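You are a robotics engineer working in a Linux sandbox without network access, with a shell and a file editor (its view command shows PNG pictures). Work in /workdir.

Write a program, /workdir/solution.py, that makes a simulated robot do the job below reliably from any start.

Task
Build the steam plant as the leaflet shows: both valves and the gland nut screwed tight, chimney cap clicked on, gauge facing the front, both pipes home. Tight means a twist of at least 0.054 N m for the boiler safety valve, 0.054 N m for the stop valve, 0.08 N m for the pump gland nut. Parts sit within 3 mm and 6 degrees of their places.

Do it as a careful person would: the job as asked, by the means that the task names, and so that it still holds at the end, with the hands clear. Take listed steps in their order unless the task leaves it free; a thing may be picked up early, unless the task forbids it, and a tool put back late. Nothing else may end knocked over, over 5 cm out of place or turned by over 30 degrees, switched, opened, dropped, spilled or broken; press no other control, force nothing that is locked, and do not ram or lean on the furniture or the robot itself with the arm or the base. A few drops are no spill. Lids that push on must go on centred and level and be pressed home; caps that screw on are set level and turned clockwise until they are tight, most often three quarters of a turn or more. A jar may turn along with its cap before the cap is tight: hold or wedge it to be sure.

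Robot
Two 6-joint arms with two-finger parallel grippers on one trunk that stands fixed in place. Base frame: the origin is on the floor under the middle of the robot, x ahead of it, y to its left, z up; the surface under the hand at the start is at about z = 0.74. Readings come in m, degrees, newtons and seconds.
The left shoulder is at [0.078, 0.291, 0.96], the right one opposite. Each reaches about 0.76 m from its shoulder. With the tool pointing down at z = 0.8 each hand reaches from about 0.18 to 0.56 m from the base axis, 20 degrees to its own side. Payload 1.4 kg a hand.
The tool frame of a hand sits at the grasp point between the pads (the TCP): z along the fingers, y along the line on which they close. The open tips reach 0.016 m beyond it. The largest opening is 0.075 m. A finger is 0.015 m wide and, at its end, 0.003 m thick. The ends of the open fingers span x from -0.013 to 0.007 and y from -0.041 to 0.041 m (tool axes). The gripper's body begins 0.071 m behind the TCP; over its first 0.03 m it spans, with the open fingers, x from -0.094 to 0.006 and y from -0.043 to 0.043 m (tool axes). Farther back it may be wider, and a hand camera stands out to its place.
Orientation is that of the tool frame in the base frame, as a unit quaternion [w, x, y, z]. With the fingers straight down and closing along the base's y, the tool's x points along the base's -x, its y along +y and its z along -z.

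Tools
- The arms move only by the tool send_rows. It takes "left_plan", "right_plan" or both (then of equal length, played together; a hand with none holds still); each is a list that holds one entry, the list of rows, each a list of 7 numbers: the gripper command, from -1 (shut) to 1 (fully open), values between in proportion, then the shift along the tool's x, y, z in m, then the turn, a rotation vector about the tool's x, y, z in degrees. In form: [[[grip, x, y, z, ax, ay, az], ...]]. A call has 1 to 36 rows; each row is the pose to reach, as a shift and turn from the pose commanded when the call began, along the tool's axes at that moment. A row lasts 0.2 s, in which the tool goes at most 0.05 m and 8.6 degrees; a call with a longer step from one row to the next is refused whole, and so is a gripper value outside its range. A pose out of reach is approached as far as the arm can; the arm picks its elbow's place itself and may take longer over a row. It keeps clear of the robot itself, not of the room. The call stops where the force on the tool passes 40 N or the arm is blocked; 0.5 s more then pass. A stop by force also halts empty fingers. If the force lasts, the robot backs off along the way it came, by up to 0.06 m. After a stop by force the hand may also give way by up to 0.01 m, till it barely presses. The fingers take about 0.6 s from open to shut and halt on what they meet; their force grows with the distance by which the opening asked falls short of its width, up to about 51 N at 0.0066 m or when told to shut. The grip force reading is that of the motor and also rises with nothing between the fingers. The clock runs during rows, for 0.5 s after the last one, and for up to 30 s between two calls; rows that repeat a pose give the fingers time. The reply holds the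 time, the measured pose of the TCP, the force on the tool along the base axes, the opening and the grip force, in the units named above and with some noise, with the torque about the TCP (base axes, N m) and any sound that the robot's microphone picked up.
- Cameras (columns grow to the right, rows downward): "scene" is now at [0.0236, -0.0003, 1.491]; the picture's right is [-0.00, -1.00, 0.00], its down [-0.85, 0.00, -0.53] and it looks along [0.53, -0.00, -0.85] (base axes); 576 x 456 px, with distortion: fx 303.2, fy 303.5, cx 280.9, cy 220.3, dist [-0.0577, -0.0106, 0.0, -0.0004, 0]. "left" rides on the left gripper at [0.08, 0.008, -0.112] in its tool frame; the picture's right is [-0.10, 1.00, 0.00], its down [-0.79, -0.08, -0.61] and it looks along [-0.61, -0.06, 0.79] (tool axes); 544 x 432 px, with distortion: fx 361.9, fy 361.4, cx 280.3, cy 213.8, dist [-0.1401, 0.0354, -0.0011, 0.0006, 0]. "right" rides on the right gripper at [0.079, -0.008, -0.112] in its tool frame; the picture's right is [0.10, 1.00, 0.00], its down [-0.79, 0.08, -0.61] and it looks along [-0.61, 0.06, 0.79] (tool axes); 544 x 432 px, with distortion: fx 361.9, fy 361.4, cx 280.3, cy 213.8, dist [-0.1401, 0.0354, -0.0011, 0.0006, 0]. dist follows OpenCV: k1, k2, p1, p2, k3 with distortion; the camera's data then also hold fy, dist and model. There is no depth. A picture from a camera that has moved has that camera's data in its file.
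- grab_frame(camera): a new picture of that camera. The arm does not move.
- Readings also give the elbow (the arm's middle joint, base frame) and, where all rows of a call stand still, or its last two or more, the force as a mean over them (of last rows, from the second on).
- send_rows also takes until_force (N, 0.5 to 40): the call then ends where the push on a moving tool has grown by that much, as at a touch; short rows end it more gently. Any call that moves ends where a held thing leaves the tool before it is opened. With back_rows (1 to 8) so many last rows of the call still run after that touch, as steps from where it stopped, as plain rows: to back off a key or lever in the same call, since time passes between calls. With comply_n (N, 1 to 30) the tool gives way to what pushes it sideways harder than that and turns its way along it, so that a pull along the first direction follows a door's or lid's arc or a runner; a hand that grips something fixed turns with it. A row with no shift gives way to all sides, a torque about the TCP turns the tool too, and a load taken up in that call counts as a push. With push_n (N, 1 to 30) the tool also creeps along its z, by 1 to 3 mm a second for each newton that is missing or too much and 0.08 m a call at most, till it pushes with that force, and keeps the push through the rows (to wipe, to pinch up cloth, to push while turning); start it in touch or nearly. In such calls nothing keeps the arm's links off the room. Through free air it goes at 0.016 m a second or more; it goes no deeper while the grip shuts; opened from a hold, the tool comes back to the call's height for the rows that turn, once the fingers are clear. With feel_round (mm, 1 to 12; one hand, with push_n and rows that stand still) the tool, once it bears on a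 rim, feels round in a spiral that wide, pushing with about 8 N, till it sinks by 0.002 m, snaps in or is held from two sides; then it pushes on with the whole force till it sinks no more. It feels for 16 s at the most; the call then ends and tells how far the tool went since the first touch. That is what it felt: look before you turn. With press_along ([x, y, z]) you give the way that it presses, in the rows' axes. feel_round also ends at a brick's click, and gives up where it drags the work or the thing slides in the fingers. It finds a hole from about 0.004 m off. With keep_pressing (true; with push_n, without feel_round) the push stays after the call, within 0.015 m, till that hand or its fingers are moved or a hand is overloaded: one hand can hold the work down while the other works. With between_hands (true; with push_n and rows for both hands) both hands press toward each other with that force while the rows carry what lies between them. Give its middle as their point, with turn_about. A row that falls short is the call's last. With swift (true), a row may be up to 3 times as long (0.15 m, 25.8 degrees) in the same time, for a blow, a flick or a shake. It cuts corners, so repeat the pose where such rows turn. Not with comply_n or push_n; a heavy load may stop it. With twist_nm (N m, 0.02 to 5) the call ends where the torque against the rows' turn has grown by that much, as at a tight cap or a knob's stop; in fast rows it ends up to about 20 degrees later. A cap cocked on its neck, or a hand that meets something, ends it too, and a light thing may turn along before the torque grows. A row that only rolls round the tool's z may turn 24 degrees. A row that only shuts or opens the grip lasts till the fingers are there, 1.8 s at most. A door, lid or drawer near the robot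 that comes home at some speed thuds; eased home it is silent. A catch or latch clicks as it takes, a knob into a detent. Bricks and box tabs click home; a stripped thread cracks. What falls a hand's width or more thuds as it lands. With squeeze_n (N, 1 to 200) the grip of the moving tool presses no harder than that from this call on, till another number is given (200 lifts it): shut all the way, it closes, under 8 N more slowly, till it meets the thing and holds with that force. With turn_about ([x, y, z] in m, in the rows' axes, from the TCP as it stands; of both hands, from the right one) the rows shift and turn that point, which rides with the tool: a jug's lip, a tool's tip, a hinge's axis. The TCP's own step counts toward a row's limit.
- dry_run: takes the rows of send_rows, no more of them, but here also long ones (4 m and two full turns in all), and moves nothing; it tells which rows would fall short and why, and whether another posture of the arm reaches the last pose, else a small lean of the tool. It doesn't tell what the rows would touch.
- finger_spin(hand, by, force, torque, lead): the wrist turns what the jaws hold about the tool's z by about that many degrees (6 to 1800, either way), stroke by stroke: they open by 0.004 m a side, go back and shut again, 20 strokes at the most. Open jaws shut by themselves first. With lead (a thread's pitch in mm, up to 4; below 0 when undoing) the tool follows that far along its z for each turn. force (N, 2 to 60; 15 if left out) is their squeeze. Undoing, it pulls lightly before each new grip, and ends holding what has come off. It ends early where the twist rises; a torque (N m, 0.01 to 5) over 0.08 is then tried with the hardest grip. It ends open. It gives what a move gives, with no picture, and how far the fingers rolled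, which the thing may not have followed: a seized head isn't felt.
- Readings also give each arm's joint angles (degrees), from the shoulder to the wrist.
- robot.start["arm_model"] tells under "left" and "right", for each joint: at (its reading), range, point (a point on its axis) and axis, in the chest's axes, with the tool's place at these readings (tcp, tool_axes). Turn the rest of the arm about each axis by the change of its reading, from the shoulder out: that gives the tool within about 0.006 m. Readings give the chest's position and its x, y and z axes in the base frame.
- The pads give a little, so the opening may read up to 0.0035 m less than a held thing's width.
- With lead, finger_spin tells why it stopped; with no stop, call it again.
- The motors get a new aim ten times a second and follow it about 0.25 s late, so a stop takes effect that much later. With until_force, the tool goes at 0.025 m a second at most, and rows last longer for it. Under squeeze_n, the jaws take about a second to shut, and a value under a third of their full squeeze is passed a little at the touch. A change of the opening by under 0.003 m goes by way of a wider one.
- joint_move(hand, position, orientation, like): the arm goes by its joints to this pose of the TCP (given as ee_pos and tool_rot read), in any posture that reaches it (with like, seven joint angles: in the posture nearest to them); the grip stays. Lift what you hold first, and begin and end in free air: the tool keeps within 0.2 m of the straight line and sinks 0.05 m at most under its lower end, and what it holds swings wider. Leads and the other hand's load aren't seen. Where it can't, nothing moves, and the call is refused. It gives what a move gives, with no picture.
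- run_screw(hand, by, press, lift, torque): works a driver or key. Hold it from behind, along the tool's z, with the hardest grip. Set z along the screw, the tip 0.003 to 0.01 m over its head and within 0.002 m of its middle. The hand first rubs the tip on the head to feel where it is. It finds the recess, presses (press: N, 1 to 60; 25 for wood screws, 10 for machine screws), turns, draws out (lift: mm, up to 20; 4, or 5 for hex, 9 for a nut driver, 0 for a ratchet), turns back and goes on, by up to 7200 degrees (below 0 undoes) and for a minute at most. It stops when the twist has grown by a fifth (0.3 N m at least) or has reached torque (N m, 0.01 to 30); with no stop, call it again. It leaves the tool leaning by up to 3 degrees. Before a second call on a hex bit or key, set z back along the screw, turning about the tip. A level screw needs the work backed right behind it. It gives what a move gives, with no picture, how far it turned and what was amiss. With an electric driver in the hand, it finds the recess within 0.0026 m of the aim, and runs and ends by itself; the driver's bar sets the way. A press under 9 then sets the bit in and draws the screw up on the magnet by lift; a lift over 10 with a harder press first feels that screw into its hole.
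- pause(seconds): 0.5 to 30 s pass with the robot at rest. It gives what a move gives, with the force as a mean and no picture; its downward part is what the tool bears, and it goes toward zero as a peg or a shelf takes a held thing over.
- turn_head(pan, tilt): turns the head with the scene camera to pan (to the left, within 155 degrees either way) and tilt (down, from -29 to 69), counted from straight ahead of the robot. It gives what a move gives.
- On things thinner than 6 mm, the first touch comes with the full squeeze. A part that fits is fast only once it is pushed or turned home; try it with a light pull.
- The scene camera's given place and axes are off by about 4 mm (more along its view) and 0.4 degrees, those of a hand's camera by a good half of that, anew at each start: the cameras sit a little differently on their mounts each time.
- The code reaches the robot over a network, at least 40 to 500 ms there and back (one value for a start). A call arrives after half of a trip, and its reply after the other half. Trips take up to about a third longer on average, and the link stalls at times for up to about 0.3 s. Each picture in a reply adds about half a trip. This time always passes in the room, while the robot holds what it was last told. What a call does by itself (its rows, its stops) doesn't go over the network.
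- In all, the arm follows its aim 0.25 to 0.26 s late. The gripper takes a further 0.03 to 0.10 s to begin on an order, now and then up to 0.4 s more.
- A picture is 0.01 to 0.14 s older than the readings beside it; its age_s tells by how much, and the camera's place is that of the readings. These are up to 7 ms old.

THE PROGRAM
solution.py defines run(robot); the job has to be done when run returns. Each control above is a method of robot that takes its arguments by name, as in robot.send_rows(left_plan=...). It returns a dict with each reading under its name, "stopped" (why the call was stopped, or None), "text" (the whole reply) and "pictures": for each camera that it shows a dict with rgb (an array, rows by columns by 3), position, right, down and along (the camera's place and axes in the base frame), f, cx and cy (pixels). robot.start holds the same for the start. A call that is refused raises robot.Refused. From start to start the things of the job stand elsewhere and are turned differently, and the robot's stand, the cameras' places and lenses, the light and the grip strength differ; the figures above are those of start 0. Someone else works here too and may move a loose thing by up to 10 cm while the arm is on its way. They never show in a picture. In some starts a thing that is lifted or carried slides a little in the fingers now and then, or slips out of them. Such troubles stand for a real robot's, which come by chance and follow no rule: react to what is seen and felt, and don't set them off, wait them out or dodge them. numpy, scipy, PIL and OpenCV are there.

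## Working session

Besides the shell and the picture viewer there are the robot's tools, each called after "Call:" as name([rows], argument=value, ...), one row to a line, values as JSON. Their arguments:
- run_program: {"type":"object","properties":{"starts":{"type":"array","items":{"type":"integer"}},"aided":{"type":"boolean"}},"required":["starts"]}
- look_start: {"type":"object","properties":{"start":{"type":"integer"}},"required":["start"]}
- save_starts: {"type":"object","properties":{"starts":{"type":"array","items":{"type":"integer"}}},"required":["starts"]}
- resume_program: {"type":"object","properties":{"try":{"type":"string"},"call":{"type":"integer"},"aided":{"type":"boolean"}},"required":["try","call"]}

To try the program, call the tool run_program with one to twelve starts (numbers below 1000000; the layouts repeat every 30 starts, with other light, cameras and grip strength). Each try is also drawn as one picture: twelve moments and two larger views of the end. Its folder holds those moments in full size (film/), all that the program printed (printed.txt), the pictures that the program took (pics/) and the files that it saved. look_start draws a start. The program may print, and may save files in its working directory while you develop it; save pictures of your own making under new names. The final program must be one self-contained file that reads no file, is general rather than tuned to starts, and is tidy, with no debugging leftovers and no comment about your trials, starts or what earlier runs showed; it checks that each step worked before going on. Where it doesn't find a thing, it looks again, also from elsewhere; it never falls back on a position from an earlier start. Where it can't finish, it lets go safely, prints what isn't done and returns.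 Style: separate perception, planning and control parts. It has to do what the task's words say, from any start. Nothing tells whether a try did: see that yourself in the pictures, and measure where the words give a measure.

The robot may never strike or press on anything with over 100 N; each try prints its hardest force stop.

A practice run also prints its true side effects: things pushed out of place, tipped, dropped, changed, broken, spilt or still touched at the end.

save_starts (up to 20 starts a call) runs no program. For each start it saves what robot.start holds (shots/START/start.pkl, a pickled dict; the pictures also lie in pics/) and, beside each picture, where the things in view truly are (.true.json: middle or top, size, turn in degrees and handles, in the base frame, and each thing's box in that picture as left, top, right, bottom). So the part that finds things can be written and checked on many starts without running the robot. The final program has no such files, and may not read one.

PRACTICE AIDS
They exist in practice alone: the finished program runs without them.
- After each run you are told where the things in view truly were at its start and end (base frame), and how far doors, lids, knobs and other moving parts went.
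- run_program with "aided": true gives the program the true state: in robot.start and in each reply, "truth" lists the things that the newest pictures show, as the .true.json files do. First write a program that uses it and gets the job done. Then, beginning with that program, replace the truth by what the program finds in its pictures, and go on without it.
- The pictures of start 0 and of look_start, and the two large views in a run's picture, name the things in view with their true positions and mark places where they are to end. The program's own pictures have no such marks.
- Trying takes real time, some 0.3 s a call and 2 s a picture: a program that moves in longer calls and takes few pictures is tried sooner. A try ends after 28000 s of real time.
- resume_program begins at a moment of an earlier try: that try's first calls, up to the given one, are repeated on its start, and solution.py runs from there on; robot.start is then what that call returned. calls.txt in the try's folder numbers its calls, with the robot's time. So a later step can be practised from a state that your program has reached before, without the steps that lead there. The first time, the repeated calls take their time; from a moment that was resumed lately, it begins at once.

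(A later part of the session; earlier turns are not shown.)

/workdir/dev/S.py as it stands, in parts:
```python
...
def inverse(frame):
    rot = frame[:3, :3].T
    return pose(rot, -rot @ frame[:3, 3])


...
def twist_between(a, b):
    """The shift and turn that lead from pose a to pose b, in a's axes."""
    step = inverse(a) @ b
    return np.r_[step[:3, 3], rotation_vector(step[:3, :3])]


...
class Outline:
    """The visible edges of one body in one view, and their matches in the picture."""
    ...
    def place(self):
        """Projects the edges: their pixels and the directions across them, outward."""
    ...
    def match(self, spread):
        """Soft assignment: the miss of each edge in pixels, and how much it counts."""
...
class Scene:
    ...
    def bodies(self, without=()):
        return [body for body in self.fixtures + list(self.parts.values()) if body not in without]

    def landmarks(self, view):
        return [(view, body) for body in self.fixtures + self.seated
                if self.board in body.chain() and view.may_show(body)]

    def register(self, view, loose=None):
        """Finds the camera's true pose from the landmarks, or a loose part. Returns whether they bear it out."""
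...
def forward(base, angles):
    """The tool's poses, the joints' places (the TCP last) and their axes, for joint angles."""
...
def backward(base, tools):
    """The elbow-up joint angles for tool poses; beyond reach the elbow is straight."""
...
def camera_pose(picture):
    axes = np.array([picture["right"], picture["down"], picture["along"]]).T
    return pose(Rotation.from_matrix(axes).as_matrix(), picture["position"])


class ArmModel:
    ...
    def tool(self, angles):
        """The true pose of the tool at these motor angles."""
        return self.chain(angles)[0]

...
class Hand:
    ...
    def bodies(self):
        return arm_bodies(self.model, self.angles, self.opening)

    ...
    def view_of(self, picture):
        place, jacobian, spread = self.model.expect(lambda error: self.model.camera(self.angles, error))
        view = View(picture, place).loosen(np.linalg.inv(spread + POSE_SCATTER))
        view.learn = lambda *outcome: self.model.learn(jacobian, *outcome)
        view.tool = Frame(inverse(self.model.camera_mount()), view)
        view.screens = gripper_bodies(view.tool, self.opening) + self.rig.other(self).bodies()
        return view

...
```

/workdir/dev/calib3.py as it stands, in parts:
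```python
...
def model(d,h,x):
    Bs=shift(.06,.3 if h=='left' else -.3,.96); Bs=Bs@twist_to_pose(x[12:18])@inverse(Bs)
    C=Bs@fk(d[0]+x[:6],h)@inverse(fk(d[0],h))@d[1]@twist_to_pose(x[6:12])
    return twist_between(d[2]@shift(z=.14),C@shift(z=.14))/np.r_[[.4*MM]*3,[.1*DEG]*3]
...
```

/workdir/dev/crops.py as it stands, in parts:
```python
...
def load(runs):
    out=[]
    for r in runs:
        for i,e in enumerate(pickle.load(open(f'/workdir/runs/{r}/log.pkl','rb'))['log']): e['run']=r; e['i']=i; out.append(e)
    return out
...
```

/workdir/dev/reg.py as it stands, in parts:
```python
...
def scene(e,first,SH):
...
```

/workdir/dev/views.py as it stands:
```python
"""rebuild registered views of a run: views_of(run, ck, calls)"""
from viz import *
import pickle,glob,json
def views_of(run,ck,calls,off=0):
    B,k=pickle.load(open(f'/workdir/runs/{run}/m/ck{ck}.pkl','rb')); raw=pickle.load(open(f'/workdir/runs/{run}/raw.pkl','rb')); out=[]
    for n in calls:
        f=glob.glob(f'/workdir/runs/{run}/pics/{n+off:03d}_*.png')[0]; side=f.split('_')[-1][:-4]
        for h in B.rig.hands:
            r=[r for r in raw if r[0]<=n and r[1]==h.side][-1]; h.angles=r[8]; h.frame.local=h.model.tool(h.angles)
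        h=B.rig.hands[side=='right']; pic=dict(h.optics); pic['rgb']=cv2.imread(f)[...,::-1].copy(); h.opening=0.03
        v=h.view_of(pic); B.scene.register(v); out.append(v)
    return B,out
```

```bash
cd /workdir && cat > /tmp/q4.py <<'E'
from t_find import *
import json
np.set_printoptions(precision=2,suppress=True,linewidth=200)
D=[]
for run in sorted(glob.glob('/workdir/runs/030_start*')):
    ck=sorted(glob.glob(run+'/m/ck*.pkl'))[0]
    B,k=pickle.load(open(ck,'rb')); raw=pickle.load(open(run+'/raw.pkl','rb'))
    grabs=[int(l.split()[0].strip(':.')) for l in open(run+'/calls.txt') if 'grab_frame' in l]
    files=sorted((f for f in glob.glob(run+'/pics/*.png') if '/000_' not in f),key=lambda f:int(f.split('/')[-1].split('_')[0]))
    unreg=[int(re.match(r'\[(\d+)',l)[1]) for l in open(run+'/log.txt') if 'UNREG' in l]
    big=[]
    for n,f in zip(grabs,files):
        side=f.split('_')[-1][:-4]
        if side=='scene': continue
        h=B.rig.hands[side=='right']
        rs=[r for r in raw if r[0]<=n and r[1]==side]
        j=json.load(open(f[:-4]+'.json'))
        t=twist_between(forward(h.model.base,rs[-1][8])[0]@h.model.mount,camera_pose(j))
        d=np.linalg.norm(t[:3])*1e3; a=np.linalg.norm(t[3:])/DEG
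        D.append((d,a))
        if d>1.5: big.append((n,round(d,1),round(a,1)))
    print(run[-12:],'big',big,'\n    unreg',unreg)
D=np.array(D); print(np.percentile(D,[50,75,90,95,99],axis=0))
print(j)
E
dev/py /tmp/q4.py
```

```text
030_start112 big [(23, np.float64(1.7), np.float64(0.2)), (27, np.float64(2.1), np.float64(0.2)), (33, np.float64(2.2), np.float64(0.1)), (52, np.float64(1.8), np.float64(0.1)), (60, np.float64(2.3), np.float64(0.2)), (66, np.float64(2.4), np.float64(0.2)), (70, np.float64(1.6), np.float64(0.1)), (87, np.float64(4.0), np.float64(0.2)), (90, np.float64(2.4), np.float64(0.4)), (116, np.float64(1.8), np.float64(0.0)), (120, np.float64(1.9), np.float64(0.1)), (148, np.float64(2.6), np.float64(0.1)), (150, np.float64(1.8), np.float64(0.1)), (154, np.float64(2.3), np.float64(0.2)), (176, np.float64(1.6), np.float64(0.1)), (177, np.float64(2.2), np.float64(0.4)), (198, np.float64(2.3), np.float64(0.2)), (199, np.float64(1.8), np.float64(0.2)), (206, np.float64(2.4), np.float64(0.2)), (208, np.float64(2.5), np.float64(0.1)), (222, np.float64(3.4), np.float64(0.2)), (233, np.float64(1.6), np.float64(0.2)), (235, np.float64(1.9), np.float64(0.3)), (238, np.float64(3.1), np.float64(0.1)), (240, np.float64(2.0), np.float64(0.2)), (266, np.float64(2.0), np.float64(0.4)), (268, np.float64(1.7), np.float64(0.1)), (272, np.float64(2.6), np.float64(0.2)), (294, np.float64(1.6), np.float64(0.2)), (298, np.float64(2.8), np.float64(0.1)), (313, np.float64(2.0), np.float64(0.2)), (318, np.float64(2.3), np.float64(0.1)), (333, np.float64(1.9), np.float64(0.1)), (348, np.float64(1.6), np.float64(0.1)), (352, np.float64(1.9), np.float64(0.1)), (382, np.float64(1.5), np.float64(0.2)), (384, np.float64(1.8), np.float64(0.2)), (386, np.float64(1.9), np.float64(0.1)),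 (395, np.float64(1.5), np.float64(0.2)), (406, np.float64(3.3), np.float64(0.2)), (414, np.float64(2.9), np.float64(0.3)), (423, np.float64(2.6), np.float64(0.3)), (432, np.float64(2.6), np.float64(0.3)), (441, np.float64(2.5), np.float64(0.4)), (450, np.float64(2.2), np.float64(0.4)), (459, np.float64(2.3), np.float64(0.4)), (468, np.float64(2.3), np.float64(0.5)), (477, np.float64(2.6), np.float64(0.5)), (486, np.float64(2.7), np.float64(0.5)), (492, np.float64(4.0), np.float64(0.2)), (499, np.float64(1.7), np.float64(0.4)), (511, np.float64(2.4), np.float64(0.3)), (512, np.float64(3.3), np.float64(0.2)), (516, np.float64(2.1), np.float64(0.1)), (540, np.float64(1.5), np.float64(0.3)), (541, np.float64(2.7), np.float64(0.0)), (549, np.float64(3.0), np.float64(0.0)), (558, np.float64(3.0), np.float64(0.1)), (567, np.float64(3.0), np.float64(0.1)), (576, np.float64(3.1), np.float64(0.1)), (585, np.float64(3.2), np.float64(0.1)), (594, np.float64(3.2), np.float64(0.1)), (603, np.float64(3.1), np.float64(0.1)), (612, np.float64(3.1), np.float64(0.1)), (621, np.float64(3.1), np.float64(0.1)), (626, np.float64(2.4), np.float64(0.0)), (634, np.float64(2.5), np.float64(0.0)), (643, np.float64(2.8), np.float64(0.1)), (652, np.float64(3.0), np.float64(0.1)), (661, np.float64(3.4), np.float64(0.2)), (670, np.float64(3.5), np.float64(0.2)), (679, np.float64(3.8), np.float64(0.2)), (688, np.float64(4.0), np.float64(0.3)), (697, np.float64(4.2), np.float64(0.3)), (706, np.float64(4.3), np.float64(0.3)), (711, np.float64(2.8), np.float64(0.0))] 
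    unreg [91, 177, 199, 492, 512]
030_start118 big [(29, np.float64(2.0), np.float64(0.1)), (42, np.float64(1.6), np.float64(0.1)), (132, np.float64(1.7), np.float64(0.1)), (176, np.float64(1.6), np.float64(0.1)), (212, np.float64(1.5), np.float64(0.2)), (218, np.float64(1.6), np.float64(0.2)), (249, np.float64(1.6), np.float64(0.1)), (315, np.float64(2.9), np.float64(0.3)), (321, np.float64(2.9), np.float64(0.3)), (349, np.float64(1.8), np.float64(0.1)), (392, np.float64(2.2), np.float64(0.1)), (398, np.float64(2.2), np.float64(0.1)), (416, np.float64(1.6), np.float64(0.1)), (441, np.float64(1.5), np.float64(0.2)), (453, np.float64(3.0), np.float64(0.2)), (503, np.float64(1.8), np.float64(0.1)), (506, np.float64(1.8), np.float64(0.1)), (537, np.float64(1.9), np.float64(0.1)), (570, np.float64(2.0), np.float64(0.3))] 
    unreg [32, 120, 122, 154, 454, 456, 491, 538, 540, 571, 573]
030_start128 big [(23, np.float64(1.8), np.float64(0.1)), (33, np.float64(1.9), np.float64(0.1)), (79, np.float64(1.8), np.float64(0.1)), (87, np.float64(2.1), np.float64(0.1)), (93, np.float64(2.2), np.float64(0.1)), (95, np.float64(1.7), np.float64(0.2)), (108, np.float64(2.3), np.float64(0.1)), (116, np.float64(2.9), np.float64(0.3)), (122, np.float64(3.1), np.float64(0.3)), (139, np.float64(2.4), np.float64(0.1)), (145, np.float64(2.5), np.float64(0.1)), (203, np.float64(5.3), np.float64(0.6)), (209, np.float64(5.3), np.float64(0.6)), (215, np.float64(2.7), np.float64(0.0)), (237, np.float64(1.7), np.float64(0.1)), (271, np.float64(1.7), np.float64(0.1)), (320, np.float64(2.6), np.float64(0.3)), (327, np.float64(2.3), np.float64(0.1)), (328, np.float64(2.6), np.float64(0.3)), (344, np.float64(2.0), np.float64(0.1)), (350, np.float64(2.1), np.float64(0.2)), (355, np.float64(1.5), np.float64(0.1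)), (361, np.float64(1.5), np.float64(0.1)), (409, np.float64(2.3), np.float64(0.1)), (421, np.float64(2.4), np.float64(0.2)), (423, np.float64(1.5), np.float64(0.1)), (435, np.float64(2.1), np.float64(0.2)), (444, np.float64(1.8), np.float64(0.1)), (445, np.float64(2.7), np.float64(0.3)), (450, np.float64(2.1), np.float64(0.1)), (451, np.float64(3.0), np.float64(0.3)), (455, np.float64(2.1), np.float64(0.1)), (465, np.float64(2.4), np.float64(0.2)), (466, np.float64(1.6), np.float64(0.1)), (488, np.float64(2.1), np.float64(0.1)), (498, np.float64(2.2), np.float64(0.2)), (505, np.float64(3.2), np.float64(1.0)), (506, np.float64(2.3), np.float64(0.2)), (514, np.float64(2.7), np.float64(0.1)), (517, np.float64(2.2), np.float64(0.1)), (529, np.float64(2.4), np.float64(0.1)), (533, np.float64(2.3), np.float64(0.1)), (535, np.float64(1.6), np.float64(0.1)), (542, np.float64(2.9), np.float64(0.0)), (545, np.float64(1.6), np.float64(0.1)), (588, np.float64(1.6), np.float64(0.1)), (595, np.float64(1.7), np.float64(0.1)), (697, np.float64(3.6), np.float64(0.3)), (703, np.float64(3.6), np.float64(0.3)), (725, np.float64(2.0), np.float64(0.1)), (757, np.float64(1.6), np.float64(0.2)), (799, np.float64(1.5), np.float64(0.1)), (819, np.float64(1.5), np.float64(0.1)), (821, np.float64(1.9), np.float64(0.3)), (833, np.float64(2.1), np.float64(0.1)), (841, np.float64(2.0), np.float64(0.1)), (847, np.float64(2.0), np.float64(0.2)), (851, np.float64(1.7), np.float64(0.1))] 
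    unreg [32, 506, 510]
030_start131 big [(33, np.float64(1.6), np.float64(0.1)), (85, np.float64(1.9), np.float64(0.1)), (92, np.float64(2.0), np.float64(0.1)), (97, np.float64(2.2), np.float64(0.1)), (103, np.float64(2.2), np.float64(0.2)), (122, np.float64(1.6), np.float64(0.1)), (144, np.float64(2.1), np.float64(0.1)), (154, np.float64(3.4), np.float64(0.2)), (160, np.float64(3.6), np.float64(0.2)), (177, np.float64(1.6), np.float64(0.1)), (185, np.float64(1.7), np.float64(0.1)), (277, np.float64(2.2), np.float64(0.1)), (283, np.float64(2.1), np.float64(0.1)), (297, np.float64(3.0), np.float64(0.1)), (304, np.float64(2.7), np.float64(0.2)), (416, np.float64(3.6), np.float64(0.4)), (422, np.float64(3.6), np.float64(0.4)), (473, np.float64(1.5), np.float64(0.1)), (502, np.float64(2.6), np.float64(0.1)), (510, np.float64(2.7), np.float64(0.1)), (516, np.float64(2.7), np.float64(0.1)), (520, np.float64(2.5), np.float64(0.0)), (534, np.float64(2.4), np.float64(0.1)), (542, np.float64(2.5), np.float64(0.2)), (548, np.float64(2.5), np.float64(0.2)), (567, np.float64(2.7), np.float64(0.0)), (640, np.float64(1.6), np.float64(0.1))] 
    unreg [122]
030_start133 big [(27, np.float64(2.1), np.float64(0.2)), (29, np.float64(1.7), np.float64(0.0)), (33, np.float64(1.6), np.float64(0.2)), (54, np.float64(4.1), np.float64(0.3)), (75, np.float64(2.1), np.float64(0.1)), (83, np.float64(1.8), np.float64(0.2)), (90, np.float64(1.8), np.float64(0.2)), (124, np.float64(2.1), np.float64(0.1)), (134, np.float64(2.3), np.float64(0.1)), (140, np.float64(2.3), np.float64(0.1)), (142, np.float64(1.6), np.float64(0.1)), (144, np.float64(1.5), np.float64(0.1)), (156, np.float64(2.3), np.float64(0.1)), (166, np.float64(2.5), np.float64(0.1)), (173, np.float64(2.5), np.float64(0.1)), (201, np.float64(1.5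), np.float64(0.1)), (227, np.float64(1.5), np.float64(0.1)), (247, np.float64(3.3), np.float64(0.3)), (253, np.float64(3.3), np.float64(0.3)), (309, np.float64(3.9), np.float64(0.4)), (316, np.float64(4.0), np.float64(0.4)), (318, np.float64(1.9), np.float64(0.5)), (331, np.float64(4.4), np.float64(0.2)), (337, np.float64(4.4), np.float64(0.2)), (380, np.float64(1.6), np.float64(0.1)), (399, np.float64(5.2), np.float64(0.2)), (405, np.float64(5.2), np.float64(0.2)), (422, np.float64(2.9), np.float64(0.2)), (428, np.float64(3.0), np.float64(0.2)), (433, np.float64(2.9), np.float64(0.3)), (437, np.float64(3.0), np.float64(0.4)), (441, np.float64(3.2), np.float64(0.4)), (445, np.float64(3.4), np.float64(0.4)), (449, np.float64(3.6), np.float64(0.4)), (453, np.float64(3.7), np.float64(0.5)), (457, np.float64(3.7), np.float64(0.5)), (461, np.float64(3.9), np.float64(0.5)), (464, np.float64(3.4), np.float64(0.1)), (477, np.float64(1.6), np.float64(0.1)), (480, np.float64(1.6), np.float64(0.1)), (501, np.float64(2.9), np.float64(0.0)), (509, np.float64(3.0), np.float64(0.1)), (515, np.float64(3.0), np.float64(0.1)), (537, np.float64(3.0), np.float64(0.3)), (573, np.float64(1.7), np.float64(0.1)), (577, np.float64(1.5), np.float64(0.0)), (598, np.float64(2.5), np.float64(0.2)), (608, np.float64(2.6), np.float64(0.2)), (615, np.float64(2.6), np.float64(0.2)), (619, np.float64(1.5), np.float64(0.1)), (629, np.float64(3.0), np.float64(0.1)), (637, np.float64(3.0), np.float64(0.1)), (646, np.float64(2.9), np.float64(0.2)), (649, np.float64(1.7), np.float64(0.1)), (651, np.float64(2.0), np.float64(0.1)), (662, np.float64(1.5), np.float64(0.2)), (670, np.float64(1.7), np.float64(0.2)), (676, np.float64(1.6), np.float64(0.2)), (702, np.float64(3.0), np.float64(0.6)), (715, np.float64(1.8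), np.float64(0.1)), (724, np.float64(1.5), np.float64(0.1)), (749, np.float64(4.3), np.float64(0.4)), (757, np.float64(4.2), np.float64(0.4)), (760, np.float64(4.3), np.float64(0.4)), (835, np.float64(1.7), np.float64(0.1)), (846, np.float64(5.0), np.float64(0.5)), (853, np.float64(5.0), np.float64(0.5)), (866, np.float64(1.8), np.float64(0.1)), (867, np.float64(2.4), np.float64(0.2)), (875, np.float64(2.8), np.float64(0.3)), (881, np.float64(3.0), np.float64(0.3)), (885, np.float64(1.7), np.float64(0.1)), (915, np.float64(3.0), np.float64(0.1)), (920, np.float64(2.9), np.float64(0.1)), (927, np.float64(2.2), np.float64(0.1)), (939, np.float64(3.4), np.float64(0.1)), (945, np.float64(2.6), np.float64(0.1)), (946, np.float64(1.6), np.float64(0.2)), (1004, np.float64(1.8), np.float64(0.1)), (1006, np.float64(2.3), np.float64(0.2)), (1034, np.float64(2.3), np.float64(0.2)), (1038, np.float64(1.7), np.float64(0.2)), (1045, np.float64(2.7), np.float64(0.1)), (1047, np.float64(2.1), np.float64(0.1)), (1055, np.float64(2.4), np.float64(0.1)), (1056, np.float64(1.5), np.float64(0.2)), (1064, np.float64(2.3), np.float64(0.1)), (1065, np.float64(1.8), np.float64(0.3)), (1070, np.float64(2.0), np.float64(0.1)), (1071, np.float64(1.9), np.float64(0.3)), (1075, np.float64(2.4), np.float64(0.1)), (1077, np.float64(1.5), np.float64(0.1))] 
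    unreg [576, 703]
030_start142 big [(29, np.float64(1.6), np.float64(0.2)), (42, np.float64(2.0), np.float64(0.2)), (56, np.float64(2.3), np.float64(0.1)), (64, np.float64(2.4), np.float64(0.1)), (70, np.float64(2.5), np.float64(0.2)), (86, np.float64(1.9), np.float64(0.1)), (94, np.float64(1.9), np.float64(0.1)), (100, np.float64(1.9), np.float64(0.1)), (116, np.float64(3.6), np.float64(0.2)), (140, np.float64(2.4), np.float64(0.2)), (148, np.float64(2.7), np.float64(0.2)), (155, np.float64(2.7), np.float64(0.2)), (168, np.float64(2.1), np.float64(0.1)), (175, np.float64(2.3), np.float64(0.1)), (300, np.float64(5.1), np.float64(0.4)), (306, np.float64(5.1), np.float64(0.4)), (324, np.float64(3.1), np.float64(0.2)), (330, np.float64(3.1), np.float64(0.3)), (406, np.float64(3.5), np.float64(0.1)), (413, np.float64(3.6), np.float64(0.1)), (431, np.float64(3.3), np.float64(0.2)), (441, np.float64(3.4), np.float64(0.2)), (448, np.float64(3.4), np.float64(0.2)), (463, np.float64(2.7), np.float64(0.2)), (473, np.float64(2.9), np.float64(0.2)), (479, np.float64(3.0), np.float64(0.2)), (492, np.float64(1.5), np.float64(0.1)), (504, np.float64(1.8), np.float64(0.1)), (506, np.float64(1.9), np.float64(0.1)), (508, np.float64(2.0), np.float64(0.1)), (616, np.float64(2.3), np.float64(0.0)), (624, np.float64(2.4), np.float64(0.1)), (751, np.float64(2.2), np.float64(0.2)), (757, np.float64(2.2), np.float64(0.2)), (785, np.float64(1.7), np.float64(0.1)), (828, np.float64(2.4), np.float64(0.1)), (833, np.float64(2.2), np.float64(0.1)), (837, np.float64(1.6), np.float64(0.2)), (852, np.float64(2.1), np.float64(0.1)), (860, np.float64(1.6), np.float64(0.0)), (866, np.float64(1.8), np.float64(0.0)), (896, np.float64(1.5), np.float64(0.0)), (897, np.float64(1.8), np.float64(0.3)), (902,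 np.float64(1.5), np.float64(0.0)), (903, np.float64(2.0), np.float64(0.3)), (924, np.float64(2.5), np.float64(0.3)), (968, np.float64(1.7), np.float64(0.2)), (970, np.float64(1.6), np.float64(0.2)), (973, np.float64(2.0), np.float64(0.1)), (1050, np.float64(2.3), np.float64(0.1)), (1059, np.float64(2.4), np.float64(0.1)), (1065, np.float64(2.4), np.float64(0.1)), (1070, np.float64(2.5), np.float64(0.1)), (1072, np.float64(1.8), np.float64(0.2)), (1074, np.float64(2.0), np.float64(0.1))] 
    unreg []
030_start144 big [(29, np.float64(1.8), np.float64(0.1)), (66, np.float64(1.6), np.float64(0.1)), (81, np.float64(2.2), np.float64(0.1)), (89, np.float64(2.5), np.float64(0.2)), (95, np.float64(2.6), np.float64(0.2)), (111, np.float64(3.1), np.float64(0.4)), (119, np.float64(3.4), np.float64(0.4)), (125, np.float64(3.4), np.float64(0.4)), (129, np.float64(1.7), np.float64(0.1)), (140, np.float64(2.5), np.float64(0.1)), (146, np.float64(2.5), np.float64(0.1)), (203, np.float64(2.1), np.float64(0.1)), (209, np.float64(2.1), np.float64(0.1)), (260, np.float64(1.5), np.float64(0.1)), (282, np.float64(2.7), np.float64(0.2)), (288, np.float64(3.3), np.float64(0.5)), (350, np.float64(4.4), np.float64(0.7)), (356, np.float64(4.5), np.float64(0.7)), (372, np.float64(2.9), np.float64(0.1)), (381, np.float64(3.3), np.float64(0.1)), (387, np.float64(3.4), np.float64(0.2)), (400, np.float64(1.9), np.float64(0.2)), (408, np.float64(2.0), np.float64(0.2)), (414, np.float64(2.2), np.float64(0.2)), (428, np.float64(2.7), np.float64(0.4)), (440, np.float64(2.8), np.float64(0.5)), (453, np.float64(1.7), np.float64(0.1)), (454, np.float64(1.7), np.float64(0.2)), (461, np.float64(1.6), np.float64(0.1)), (462, np.float64(2.6), np.float64(0.2)), (467, np.float64(2.0), np.float64(0.2)), (468, np.float64(2.7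), np.float64(0.2)), (482, np.float64(1.6), np.float64(0.1)), (491, np.float64(1.8), np.float64(0.1)), (498, np.float64(2.2), np.float64(0.2)), (529, np.float64(1.5), np.float64(0.2)), (543, np.float64(2.8), np.float64(0.2)), (550, np.float64(3.0), np.float64(0.2)), (654, np.float64(4.8), np.float64(0.4)), (660, np.float64(4.8), np.float64(0.4)), (684, np.float64(1.7), np.float64(0.1)), (687, np.float64(2.4), np.float64(0.3)), (715, np.float64(1.8), np.float64(0.3)), (717, np.float64(2.1), np.float64(0.1)), (719, np.float64(1.7), np.float64(0.1)), (721, np.float64(1.5), np.float64(0.1)), (739, np.float64(3.4), np.float64(0.2)), (740, np.float64(1.5), np.float64(0.1)), (747, np.float64(3.3), np.float64(0.3)), (748, np.float64(1.9), np.float64(0.1)), (754, np.float64(2.2), np.float64(0.2)), (755, np.float64(2.1), np.float64(0.1)), (757, np.float64(2.3), np.float64(0.1)), (759, np.float64(1.7), np.float64(0.2)), (761, np.float64(2.6), np.float64(0.0)), (789, np.float64(1.6), np.float64(0.1)), (805, np.float64(1.7), np.float64(0.2)), (806, np.float64(1.5), np.float64(0.1)), (811, np.float64(1.8), np.float64(0.1)), (812, np.float64(1.6), np.float64(0.2)), (815, np.float64(1.7), np.float64(0.1)), (846, np.float64(1.5), np.float64(0.1)), (857, np.float64(1.8), np.float64(0.2)), (864, np.float64(1.6), np.float64(0.1)), (865, np.float64(1.8), np.float64(0.2)), (872, np.float64(1.8), np.float64(0.2)), (876, np.float64(3.2), np.float64(0.1)), (880, np.float64(3.0), np.float64(0.1))] 
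    unreg [32, 252, 265, 685, 705, 720]
030_start148 big [(33, np.float64(1.6), np.float64(0.1)), (42, np.float64(2.3), np.float64(0.1)), (44, np.float64(2.8), np.float64(0.1)), (67, np.float64(1.9), np.float64(0.3)), (85, np.float64(2.6), np.float64(0.2)), (93, np.float64(2.5), np.float64(0.2)), (99, np.float64(2.5), np.float64(0.2)), (112, np.float64(1.8), np.float64(0.1)), (142, np.float64(2.1), np.float64(0.1)), (150, np.float64(2.5), np.float64(0.1)), (156, np.float64(2.7), np.float64(0.1)), (169, np.float64(2.7), np.float64(0.1)), (175, np.float64(2.7), np.float64(0.1)), (231, np.float64(2.5), np.float64(0.4)), (237, np.float64(2.5), np.float64(0.4)), (251, np.float64(2.4), np.float64(0.1)), (258, np.float64(2.5), np.float64(0.2)), (305, np.float64(3.2), np.float64(0.1)), (311, np.float64(3.2), np.float64(0.1)), (324, np.float64(2.9), np.float64(0.1)), (333, np.float64(2.7), np.float64(0.1)), (339, np.float64(2.8), np.float64(0.2)), (354, np.float64(2.5), np.float64(0.1)), (364, np.float64(2.4), np.float64(0.1)), (370, np.float64(2.4), np.float64(0.1)), (384, np.float64(2.9), np.float64(0.1)), (397, np.float64(3.2), np.float64(0.2)), (410, np.float64(2.0), np.float64(0.1)), (411, np.float64(1.6), np.float64(0.1)), (420, np.float64(1.8), np.float64(0.1)), (421, np.float64(1.8), np.float64(0.2)), (426, np.float64(1.9), np.float64(0.0)), (427, np.float64(2.0), np.float64(0.2)), (441, np.float64(3.3), np.float64(0.1)), (450, np.float64(3.5), np.float64(0.2)), (456, np.float64(3.5), np.float64(0.2)), (460, np.float64(1.5), np.float64(0.1)), (469, np.float64(2.2), np.float64(0.1)), (470, np.float64(1.5), np.float64(0.3)), (492, np.float64(2.3), np.float64(0.2)), (506, np.float64(2.0), np.float64(0.3)), (520, np.float64(2.3), np.float64(0.1)), (528, np.float64(2.5), np.float64(0.1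)), (633, np.float64(3.9), np.float64(0.4)), (639, np.float64(3.9), np.float64(0.4)), (654, np.float64(1.7), np.float64(0.1)), (664, np.float64(1.9), np.float64(0.1)), (670, np.float64(1.6), np.float64(0.1)), (685, np.float64(2.0), np.float64(0.1)), (699, np.float64(2.4), np.float64(0.1)), (705, np.float64(2.5), np.float64(0.1)), (749, np.float64(2.6), np.float64(0.1)), (757, np.float64(2.8), np.float64(0.1)), (763, np.float64(2.8), np.float64(0.1)), (767, np.float64(3.2), np.float64(0.1)), (771, np.float64(2.4), np.float64(0.2)), (776, np.float64(2.8), np.float64(0.1))] 
    unreg [32, 67]
/030_start93 big [(33, np.float64(1.7), np.float64(0.1)), (145, np.float64(1.6), np.float64(0.2)), (151, np.float64(1.9), np.float64(0.2)), (241, np.float64(1.9), np.float64(0.2)), (247, np.float64(1.9), np.float64(0.2)), (350, np.float64(3.0), np.float64(0.3)), (356, np.float64(3.1), np.float64(0.3)), (377, np.float64(1.7), np.float64(0.3)), (383, np.float64(1.8), np.float64(0.4)), (437, np.float64(1.6), np.float64(0.2)), (459, np.float64(1.6), np.float64(0.1)), (464, np.float64(1.8), np.float64(0.1)), (470, np.float64(2.0), np.float64(0.1)), (493, np.float64(2.0), np.float64(0.1)), (501, np.float64(2.3), np.float64(0.0)), (638, np.float64(1.6), np.float64(0.1)), (645, np.float64(1.6), np.float64(0.1)), (647, np.float64(1.6), np.float64(0.1)), (667, np.float64(1.9), np.float64(0.1)), (671, np.float64(2.0), np.float64(0.1)), (679, np.float64(2.0), np.float64(0.2)), (682, np.float64(2.1), np.float64(0.1)), (684, np.float64(1.8), np.float64(0.2)), (735, np.float64(2.0), np.float64(0.2)), (743, np.float64(1.9), np.float64(0.2))] 
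    unreg []
/030_start94 big [(33, np.float64(1.7), np.float64(0.3)), (50, np.float64(1.5), np.float64(0.2)), (51, np.float64(1.8), np.float64(0.2)), (59, np.float64(1.6), np.float64(0.2)), (72, np.float64(2.0), np.float64(0.2)), (98, np.float64(1.8), np.float64(0.2)), (106, np.float64(2.3), np.float64(0.2)), (112, np.float64(2.2), np.float64(0.2)), (129, np.float64(1.7), np.float64(0.2)), (146, np.float64(1.8), np.float64(0.3)), (157, np.float64(1.8), np.float64(0.2)), (158, np.float64(1.6), np.float64(0.2)), (178, np.float64(1.7), np.float64(0.2)), (184, np.float64(2.0), np.float64(0.2)), (259, np.float64(4.0), np.float64(0.5)), (265, np.float64(4.1), np.float64(0.5)), (399, np.float64(2.8), np.float64(0.3)), (406, np.float64(2.9), np.float64(0.3)), (511, np.float64(2.0), np.float64(0.4)), (519, np.float64(2.6), np.float64(0.3)), (521, np.float64(2.4), np.float64(0.3)), (531, np.float64(2.0), np.float64(0.3)), (539, np.float64(2.4), np.float64(0.3)), (544, np.float64(1.9), np.float64(0.3)), (545, np.float64(2.7), np.float64(0.3)), (559, np.float64(2.4), np.float64(0.3)), (567, np.float64(3.0), np.float64(0.3)), (573, np.float64(3.1), np.float64(0.3)), (587, np.float64(1.6), np.float64(0.3)), (619, np.float64(2.5), np.float64(0.3)), (626, np.float64(2.7), np.float64(0.3)), (632, np.float64(2.4), np.float64(0.1)), (720, np.float64(4.2), np.float64(0.4)), (726, np.float64(4.2), np.float64(0.5)), (734, np.float64(1.6), np.float64(0.4)), (740, np.float64(2.0), np.float64(0.3)), (758, np.float64(2.4), np.float64(0.4)), (766, np.float64(2.8), np.float64(0.4)), (772, np.float64(2.8), np.float64(0.4)), (774, np.float64(2.6), np.float64(0.3)), (776, np.float64(2.4), np.float64(0.3)), (785, np.float64(3.0), np.float64(0.2)), (787, np.float64(1.8), np.float64(0.3)), (790, np.float64(2.1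), np.float64(0.3)), (800, np.float64(2.1), np.float64(0.3)), (801, np.float64(2.6), np.float64(0.3)), (807, np.float64(2.6), np.float64(0.3)), (812, np.float64(1.8), np.float64(0.3)), (820, np.float64(1.6), np.float64(0.2)), (821, np.float64(1.8), np.float64(0.2)), (831, np.float64(1.8), np.float64(0.2)), (836, np.float64(1.7), np.float64(0.3)), (837, np.float64(1.7), np.float64(0.2)), (840, np.float64(1.8), np.float64(0.2)), (842, np.float64(1.9), np.float64(0.5)), (851, np.float64(1.8), np.float64(0.2)), (860, np.float64(2.1), np.float64(0.3)), (861, np.float64(1.7), np.float64(0.3)), (867, np.float64(1.8), np.float64(0.3)), (869, np.float64(1.5), np.float64(0.2)), (871, np.float64(1.7), np.float64(0.2)), (876, np.float64(2.1), np.float64(0.2))] 
    unreg [22]
/030_start97 big [(24, np.float64(1.6), np.float64(0.1)), (28, np.float64(1.6), np.float64(0.1)), (34, np.float64(2.0), np.float64(0.2)), (52, np.float64(3.0), np.float64(0.1)), (61, np.float64(3.2), np.float64(0.2)), (67, np.float64(3.4), np.float64(0.2)), (81, np.float64(2.7), np.float64(0.1)), (91, np.float64(2.6), np.float64(0.2)), (97, np.float64(1.6), np.float64(0.2)), (98, np.float64(2.6), np.float64(0.2)), (102, np.float64(1.5), np.float64(0.0)), (106, np.float64(3.9), np.float64(0.1)), (110, np.float64(1.6), np.float64(0.1)), (117, np.float64(2.1), np.float64(0.1)), (119, np.float64(2.1), np.float64(0.1)), (165, np.float64(1.6), np.float64(0.4)), (171, np.float64(1.8), np.float64(0.1)), (211, np.float64(2.9), np.float64(0.6)), (217, np.float64(2.9), np.float64(0.6)), (234, np.float64(1.8), np.float64(0.1)), (241, np.float64(1.6), np.float64(0.1)), (320, np.float64(1.7), np.float64(0.0)), (339, np.float64(2.3), np.float64(0.1)), (384, np.float64(3.3), np.float64(0.2)), (399, np.float64(3.0), np.float64(0.3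)), (415, np.float64(2.3), np.float64(0.1)), (423, np.float64(2.4), np.float64(0.2)), (424, np.float64(1.9), np.float64(0.3)), (430, np.float64(2.3), np.float64(0.1)), (431, np.float64(2.1), np.float64(0.4)), (434, np.float64(1.5), np.float64(0.1)), (436, np.float64(2.2), np.float64(0.1)), (459, np.float64(2.7), np.float64(0.2)), (461, np.float64(1.9), np.float64(0.1)), (483, np.float64(2.0), np.float64(0.2)), (487, np.float64(2.4), np.float64(0.2)), (500, np.float64(2.3), np.float64(0.1)), (504, np.float64(2.2), np.float64(0.2)), (509, np.float64(1.5), np.float64(0.1)), (511, np.float64(1.9), np.float64(0.1)), (523, np.float64(1.8), np.float64(0.1)), (572, np.float64(3.3), np.float64(0.2)), (581, np.float64(2.7), np.float64(0.1)), (588, np.float64(3.1), np.float64(0.1)), (589, np.float64(1.8), np.float64(0.1)), (595, np.float64(1.6), np.float64(0.2)), (604, np.float64(1.9), np.float64(0.1)), (610, np.float64(1.9), np.float64(0.1)), (617, np.float64(3.3), np.float64(0.1)), (664, np.float64(2.9), np.float64(0.1)), (670, np.float64(2.7), np.float64(0.3)), (681, np.float64(1.6), np.float64(0.2)), (682, np.float64(1.9), np.float64(0.3)), (687, np.float64(1.6), np.float64(0.1)), (688, np.float64(2.0), np.float64(0.3)), (703, np.float64(2.2), np.float64(0.1)), (712, np.float64(2.0), np.float64(0.2)), (720, np.float64(1.9), np.float64(0.2)), (736, np.float64(3.6), np.float64(0.1)), (741, np.float64(2.9), np.float64(0.2)), (748, np.float64(3.2), np.float64(0.1)), (759, np.float64(2.8), np.float64(0.1)), (765, np.float64(3.0), np.float64(0.1)), (800, np.float64(1.8), np.float64(0.3)), (814, np.float64(2.5), np.float64(0.5)), (822, np.float64(2.3), np.float64(0.5)), (829, np.float64(2.3), np.float64(0.5)), (843, np.float64(1.7), np.float64(0.1)), (855, np.float64(2.2), np.float64(0.1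)), (859, np.float64(1.9), np.float64(0.1)), (866, np.float64(1.8), np.float64(0.1)), (895, np.float64(1.6), np.float64(0.1)), (901, np.float64(1.8), np.float64(0.1)), (925, np.float64(1.7), np.float64(0.2)), (929, np.float64(1.6), np.float64(0.1)), (935, np.float64(2.4), np.float64(0.1)), (944, np.float64(4.0), np.float64(0.3)), (973, np.float64(1.6), np.float64(0.3)), (975, np.float64(1.8), np.float64(0.2)), (978, np.float64(2.0), np.float64(0.2)), (1007, np.float64(2.2), np.float64(0.1)), (1019, np.float64(4.0), np.float64(0.1)), (1045, np.float64(3.9), np.float64(0.1)), (1065, np.float64(2.2), np.float64(0.1)), (1118, np.float64(3.8), np.float64(0.1)), (1120, np.float64(1.7), np.float64(0.1)), (1129, np.float64(1.5), np.float64(0.1)), (1141, np.float64(1.6), np.float64(0.1)), (1150, np.float64(1.6), np.float64(0.1)), (1161, np.float64(1.7), np.float64(0.2)), (1162, np.float64(1.8), np.float64(0.1)), (1170, np.float64(1.5), np.float64(0.2)), (1172, np.float64(1.6), np.float64(0.1))] 
    unreg [18, 478, 885, 900, 919, 969, 1045, 1107, 1141, 1162, 1172]
/030_start98 big [(51, np.float64(1.6), np.float64(0.1)), (59, np.float64(1.8), np.float64(0.1)), (65, np.float64(1.9), np.float64(0.1)), (82, np.float64(2.0), np.float64(0.1)), (88, np.float64(1.7), np.float64(0.1)), (91, np.float64(1.6), np.float64(0.1)), (95, np.float64(1.6), np.float64(0.1)), (116, np.float64(2.2), np.float64(0.1)), (124, np.float64(2.2), np.float64(0.1)), (130, np.float64(2.2), np.float64(0.1)), (143, np.float64(1.9), np.float64(0.1)), (149, np.float64(1.9), np.float64(0.1)), (155, np.float64(1.8), np.float64(0.3)), (204, np.float64(3.1), np.float64(0.3)), (210, np.float64(3.1), np.float64(0.3)), (223, np.float64(1.7), np.float64(0.2)), (230, np.float64(1.7), np.float64(0.3)), (280, np.float64(2.3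), np.float64(0.3)), (287, np.float64(2.3), np.float64(0.4)), (288, np.float64(2.3), np.float64(0.3)), (313, np.float64(1.6), np.float64(0.2)), (316, np.float64(1.7), np.float64(0.2)), (323, np.float64(1.9), np.float64(0.2)), (330, np.float64(2.1), np.float64(0.2)), (333, np.float64(2.1), np.float64(0.2)), (338, np.float64(2.2), np.float64(0.3)), (342, np.float64(2.3), np.float64(0.3)), (346, np.float64(2.3), np.float64(0.3)), (350, np.float64(2.4), np.float64(0.3)), (353, np.float64(2.0), np.float64(0.1)), (356, np.float64(2.4), np.float64(0.1)), (360, np.float64(1.8), np.float64(0.2)), (368, np.float64(2.0), np.float64(0.2)), (394, np.float64(3.0), np.float64(0.1)), (402, np.float64(3.3), np.float64(0.2)), (408, np.float64(3.3), np.float64(0.2)), (421, np.float64(2.0), np.float64(0.1)), (431, np.float64(2.2), np.float64(0.2)), (437, np.float64(2.3), np.float64(0.2)), (454, np.float64(2.0), np.float64(0.3)), (467, np.float64(2.3), np.float64(0.4)), (469, np.float64(1.5), np.float64(0.2)), (496, np.float64(1.5), np.float64(0.3)), (506, np.float64(1.9), np.float64(0.3)), (512, np.float64(2.0), np.float64(0.3)), (526, np.float64(1.7), np.float64(0.1)), (613, np.float64(3.2), np.float64(0.2)), (621, np.float64(3.2), np.float64(0.2)), (727, np.float64(3.6), np.float64(0.4)), (734, np.float64(3.6), np.float64(0.4)), (789, np.float64(3.8), np.float64(0.2)), (835, np.float64(2.1), np.float64(0.1)), (842, np.float64(1.8), np.float64(0.1)), (896, np.float64(1.9), np.float64(0.1)), (935, np.float64(2.6), np.float64(0.6)), (956, np.float64(2.0), np.float64(0.1)), (991, np.float64(1.7), np.float64(0.1)), (1005, np.float64(2.5), np.float64(0.1)), (1009, np.float64(1.6), np.float64(0.1)), (1056, np.float64(1.9), np.float64(0.1)), (1106, np.float64(2.5), np.float64(0.1)), (1110, np.float64(1.7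), np.float64(0.2)), (1129, np.float64(2.7), np.float64(0.2)), (1138, np.float64(2.9), np.float64(0.2)), (1141, np.float64(2.9), np.float64(0.2)), (1144, np.float64(2.9), np.float64(0.2)), (1147, np.float64(2.9), np.float64(0.2)), (1150, np.float64(2.8), np.float64(0.2)), (1159, np.float64(1.8), np.float64(0.1)), (1168, np.float64(1.8), np.float64(0.1)), (1176, np.float64(2.2), np.float64(0.2)), (1182, np.float64(2.2), np.float64(0.1)), (1188, np.float64(2.4), np.float64(0.1))] 
    unreg [32, 474, 538, 824, 827, 962, 994, 1095]
[[0.99 0.11]
 [1.6  0.16]
 [2.46 0.24]
 [2.99 0.31]
 [4.01 0.47]]
{'position': [0.3972, -0.0934, 0.9167], 'right': [-0.8852, 0.2543, -0.3896], 'down': [-0.2781, 0.3819, 0.8814], 'along': [0.3729, 0.8885, -0.2674], 'f': 361.9, 'cx': 280.3, 'cy': 213.8, 'fy': 361.4, 'dist': [-0.1401, 0.0354, -0.0011, 0.0006, 0], 'model': 'radial', 'age_s': 0.027}
```

```bash
cd /workdir && cat > /tmp/q3.py <<'E'
from t_find import *
np.set_printoptions(precision=2,suppress=True,linewidth=200)
run='030_start128'
B,k=pickle.load(open(f'/workdir/runs/{run}/m/ck542.pkl','rb')); raw=pickle.load(open(f'/workdir/runs/{run}/raw.pkl','rb'))
grabs=[int(l.split()[0].strip(':.')) for l in open(f'/workdir/runs/{run}/calls.txt') if 'grab_frame' in l]
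files=sorted((f for f in glob.glob(f'/workdir/runs/{run}/pics/*.png') if '/000_' not in f),key=lambda f:int(f.split('/')[-1].split('_')[0]))
import json
ims=[]
for n,f in zip(grabs,files):
    side=f.split('_')[-1][:-4]
    if n not in (505,509): continue
    for h in B.rig.hands:
        r=[r for r in raw if r[0]<=n and r[1]==h.side][-1]; h.angles=r[8]; h.frame.local=h.model.tool(h.angles); h.opening=0.075
    h=B.rig.hands[0]; pic=dict(h.optics); pic['rgb']=cv2.imread(f)[...,::-1].copy()
    j=json.load(open(f[:-4]+'.json')); q=backward(h.model.base,camera_pose(j)@inverse(h.model.mount)); print(n,h.angles/DEG,q/DEG,j['age_s'])
    h.angles=q
    v=h.view_of(pic); v.learn=lambda *a:None
    im=cv2.resize(pic['rgb'][...,::-1],None,fx=1.5,fy=1.5)
    for vv,b in B.scene.landmarks(v):
        o=Outline(v,b,B.scene.bodies()); o.place()
        for p in o.pixels: cv2.circle(im,tuple(np.int32(p*1.5)),1,(0,255,0),-1)
    ims.append(im)
cv2.imwrite('/tmp/v.jpg',np.hstack(ims))
for r in raw:
    if 499<=r[0]<=512: print(r[0],r[1],r[2],'q',r[8]/DEG,'aim',r[7]/DEG,r[9])
E
dev/py /tmp/q3.py
```

```text
505 [-14.99  63.92 -59.88 -14.59  -3.3   13.9 ] [-15.04  64.3  -60.73 -15.1   -3.27  13.9 ] 0.104
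509 [-17.88  35.44   3.61 -60.91   2.11  14.  ] [-17.91  35.37   3.68 -60.91   2.08  14.1 ] 0.085
499 left relax q [-15.01  64.07 -44.81 -22.79  -3.3   13.9 ] aim [-14.99  63.93 -44.69 -22.6   -3.3   13.9 ] [ 2.5 -0.7  0.1]
500 left grip q [-15.03  64.01 -44.6  -22.81  -3.31  13.9 ] aim [-14.99  63.93 -44.69 -22.6   -3.3   13.9 ] [ 1.65 -0.37 -0.05]
501 left follow q [-15.02  62.83 -50.28 -16.5   -3.31  13.9 ] aim [-15.03  63.5  -50.91 -16.09  -3.27  13.9 ] [-3.4  0.2 -1.7]
502 left follow q [-14.98  63.18 -59.99 -14.47  -3.29  13.9 ] aim [-15.02  65.04 -60.84  -7.72  -3.27  13.9 ] [-6.5  1.3 -2.2]
503 left follow q [-14.99  63.92 -59.88 -14.59  -3.3   13.9 ] aim [-15.02  65.04 -60.84  -7.72  -3.27  13.9 ] [-7.65  1.87 -2.18]
507 left follow q [-17.9   36.64   4.11 -60.51   2.1   14.  ] aim [-18.08  34.18   4.78 -61.61   2.33  14.12] [ 5.  -0.3 -0.9]
508 left follow q [-17.88  35.44   3.61 -60.91   2.11  14.  ] aim [-18.08  34.18   4.78 -61.61   2.33  14.12] [ 3.96 -1.32 -0.28]
510 right follow q [  34.29   31.03   24.26 -102.27   19.3    17.5 ] aim [  34.11   31.48   23.8  -102.56   19.86   17.66] [-2.7 -0.8  1.4]
512 right follow q [ 37.71  26.51 -21.03 -35.44  -4.    83.41] aim [ 37.99  25.83 -21.02 -35.4   -4.43  83.41] [-0.9 -0.9 -1.7]
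```

View /tmp/v.jpg

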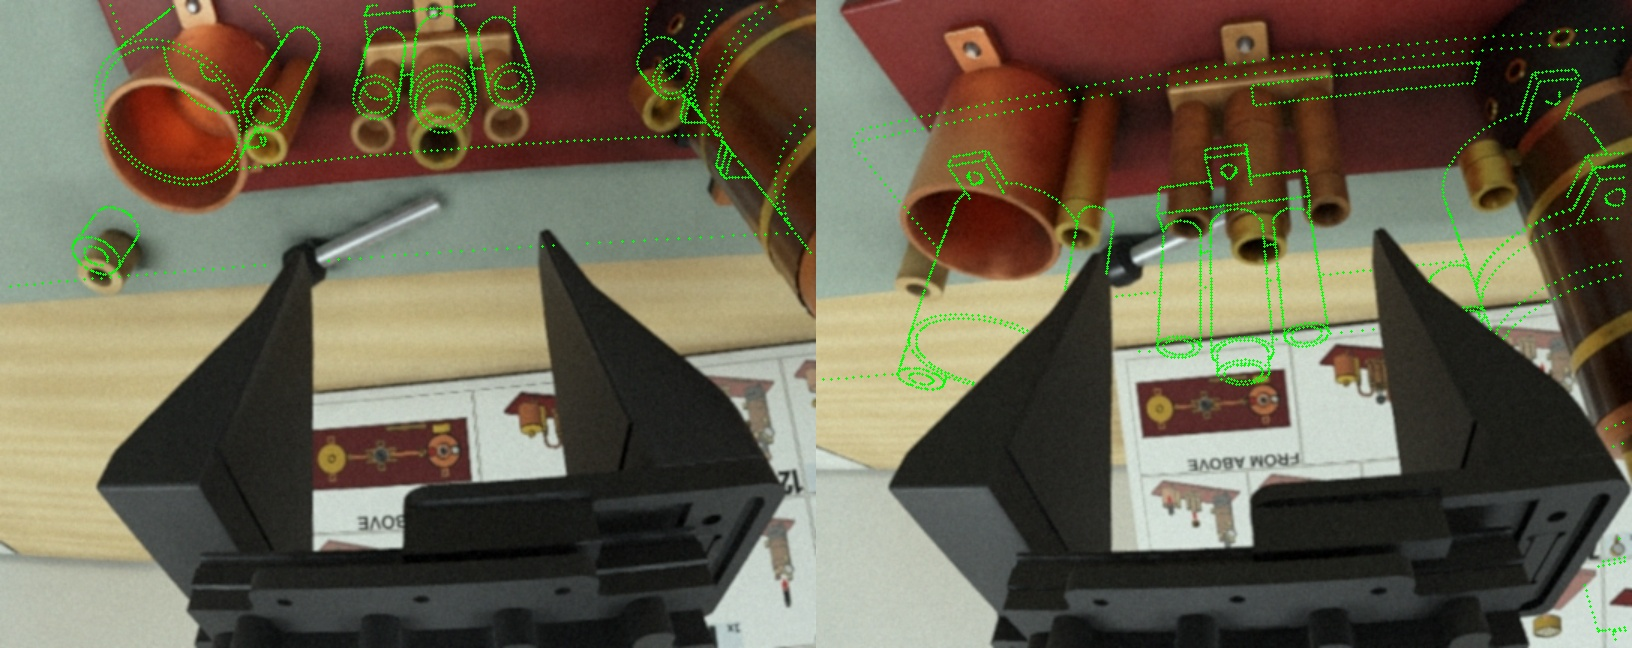

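```bash
cd /workdir && cat > /tmp/q3.py <<'E'
from t_find import *
np.set_printoptions(precision=2,suppress=True,linewidth=200)
run='030_start128'
B,k=pickle.load(open(f'/workdir/runs/{run}/m/ck542.pkl','rb')); raw=pickle.load(open(f'/workdir/runs/{run}/raw.pkl','rb'))
grabs=[int(l.split()[0].strip(':.')) for l in open(f'/workdir/runs/{run}/calls.txt') if 'grab_frame' in l]
files=sorted((f for f in glob.glob(f'/workdir/runs/{run}/pics/*.png') if '/000_' not in f),key=lambda f:int(f.split('/')[-1].split('_')[0]))
import json
ims=[]
for n,f in zip(grabs,files):
    side=f.split('_')[-1][:-4]
    if n not in (506,511): continue
    for h in B.rig.hands:
        r=[r for r in raw if r[0]<=n and r[1]==h.side][-1]; h.angles=r[8]; h.frame.local=h.model.tool(h.angles); h.opening=0.075
    h=B.rig.hands[1]; pic=dict(h.optics); pic['rgb']=cv2.imread(f)[...,::-1].copy()
    j=json.load(open(f[:-4]+'.json')); q=backward(h.model.base,camera_pose(j)@inverse(h.model.mount)); print(n,f,h.angles/DEG,q/DEG,j['age_s'])
    h.angles=q
    v=h.view_of(pic); v.learn=lambda *a:None; print(B.scene.register(v)); v.screens=[]
    im=cv2.resize(pic['rgb'][...,::-1],None,fx=1.5,fy=1.5); im=np.uint8(255*(im/255)**.6)
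    for b in B.rig.hands[0].bodies():
        o=Outline(v,b,[]); 
        if len(o)<3: continue
        o.place()
        for p in o.pixels: cv2.circle(im,tuple(np.int32(p*1.5)),1,(0,255,0),-1)
    ims.append(im)
cv2.imwrite('/tmp/v.jpg',np.hstack(ims))
E
dev/py /tmp/q3.py; sed -n 1,20p dev/pic.py; ls runs/030_start128/pics | sed -n 290,310p | tr '\n' ' '
```

```text
506 /workdir/runs/030_start128/pics/555_right.png [  58.12    6.52   72.44 -135.68  -23.89   15.3 ] [  57.55    6.91   72.46 -136.36  -23.46   15.58] 0.077
True
511 /workdir/runs/030_start128/pics/560_right.png [  34.29   31.03   24.26 -102.27   19.3    17.5 ] [  34.16   31.2    24.17 -102.37   19.41   17.53] 0.096
True
import cv2,numpy as np,sys,glob
run=sys.argv[1]
grabs=[int(l.split()[0].strip(':.')) for l in open(f'/workdir/runs/{run}/calls.txt') if 'grab_frame' in l]
files=sorted((f for f in glob.glob(f'/workdir/runs/{run}/pics/*.png') if '/000_' not in f),key=lambda f:int(f.split('/')[-1].split('_')[0]))
m=dict(zip(grabs,files)); a=[]
for n in sys.argv[2:]:
    i=cv2.resize(cv2.imread(m[int(n)]),(544,432)); cv2.putText(i,n+' '+m[int(n)].split('_')[-1][:-4],(5,20),0,.6,(255,0,0),2); a.append(i)
n=min(3,len(a)); a+=[a[0]*0]*(-len(a)%n)
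cv2.imwrite('/tmp/v.jpg',np.vstack([np.hstack(a[i:i+n]) for i in range(0,len(a),n)]))
618_left.png 624_left.json 624_left.png 625_right.json 625_right.png 628_left.json 628_left.png 630_left.json 630_left.png 639_left.json 639_left.png 640_right.json 640_right.png 646_left.json 646_left.png 647_right.json 647_right.png 653_left.json 653_left.png 741_left.json 741_left.png 
```

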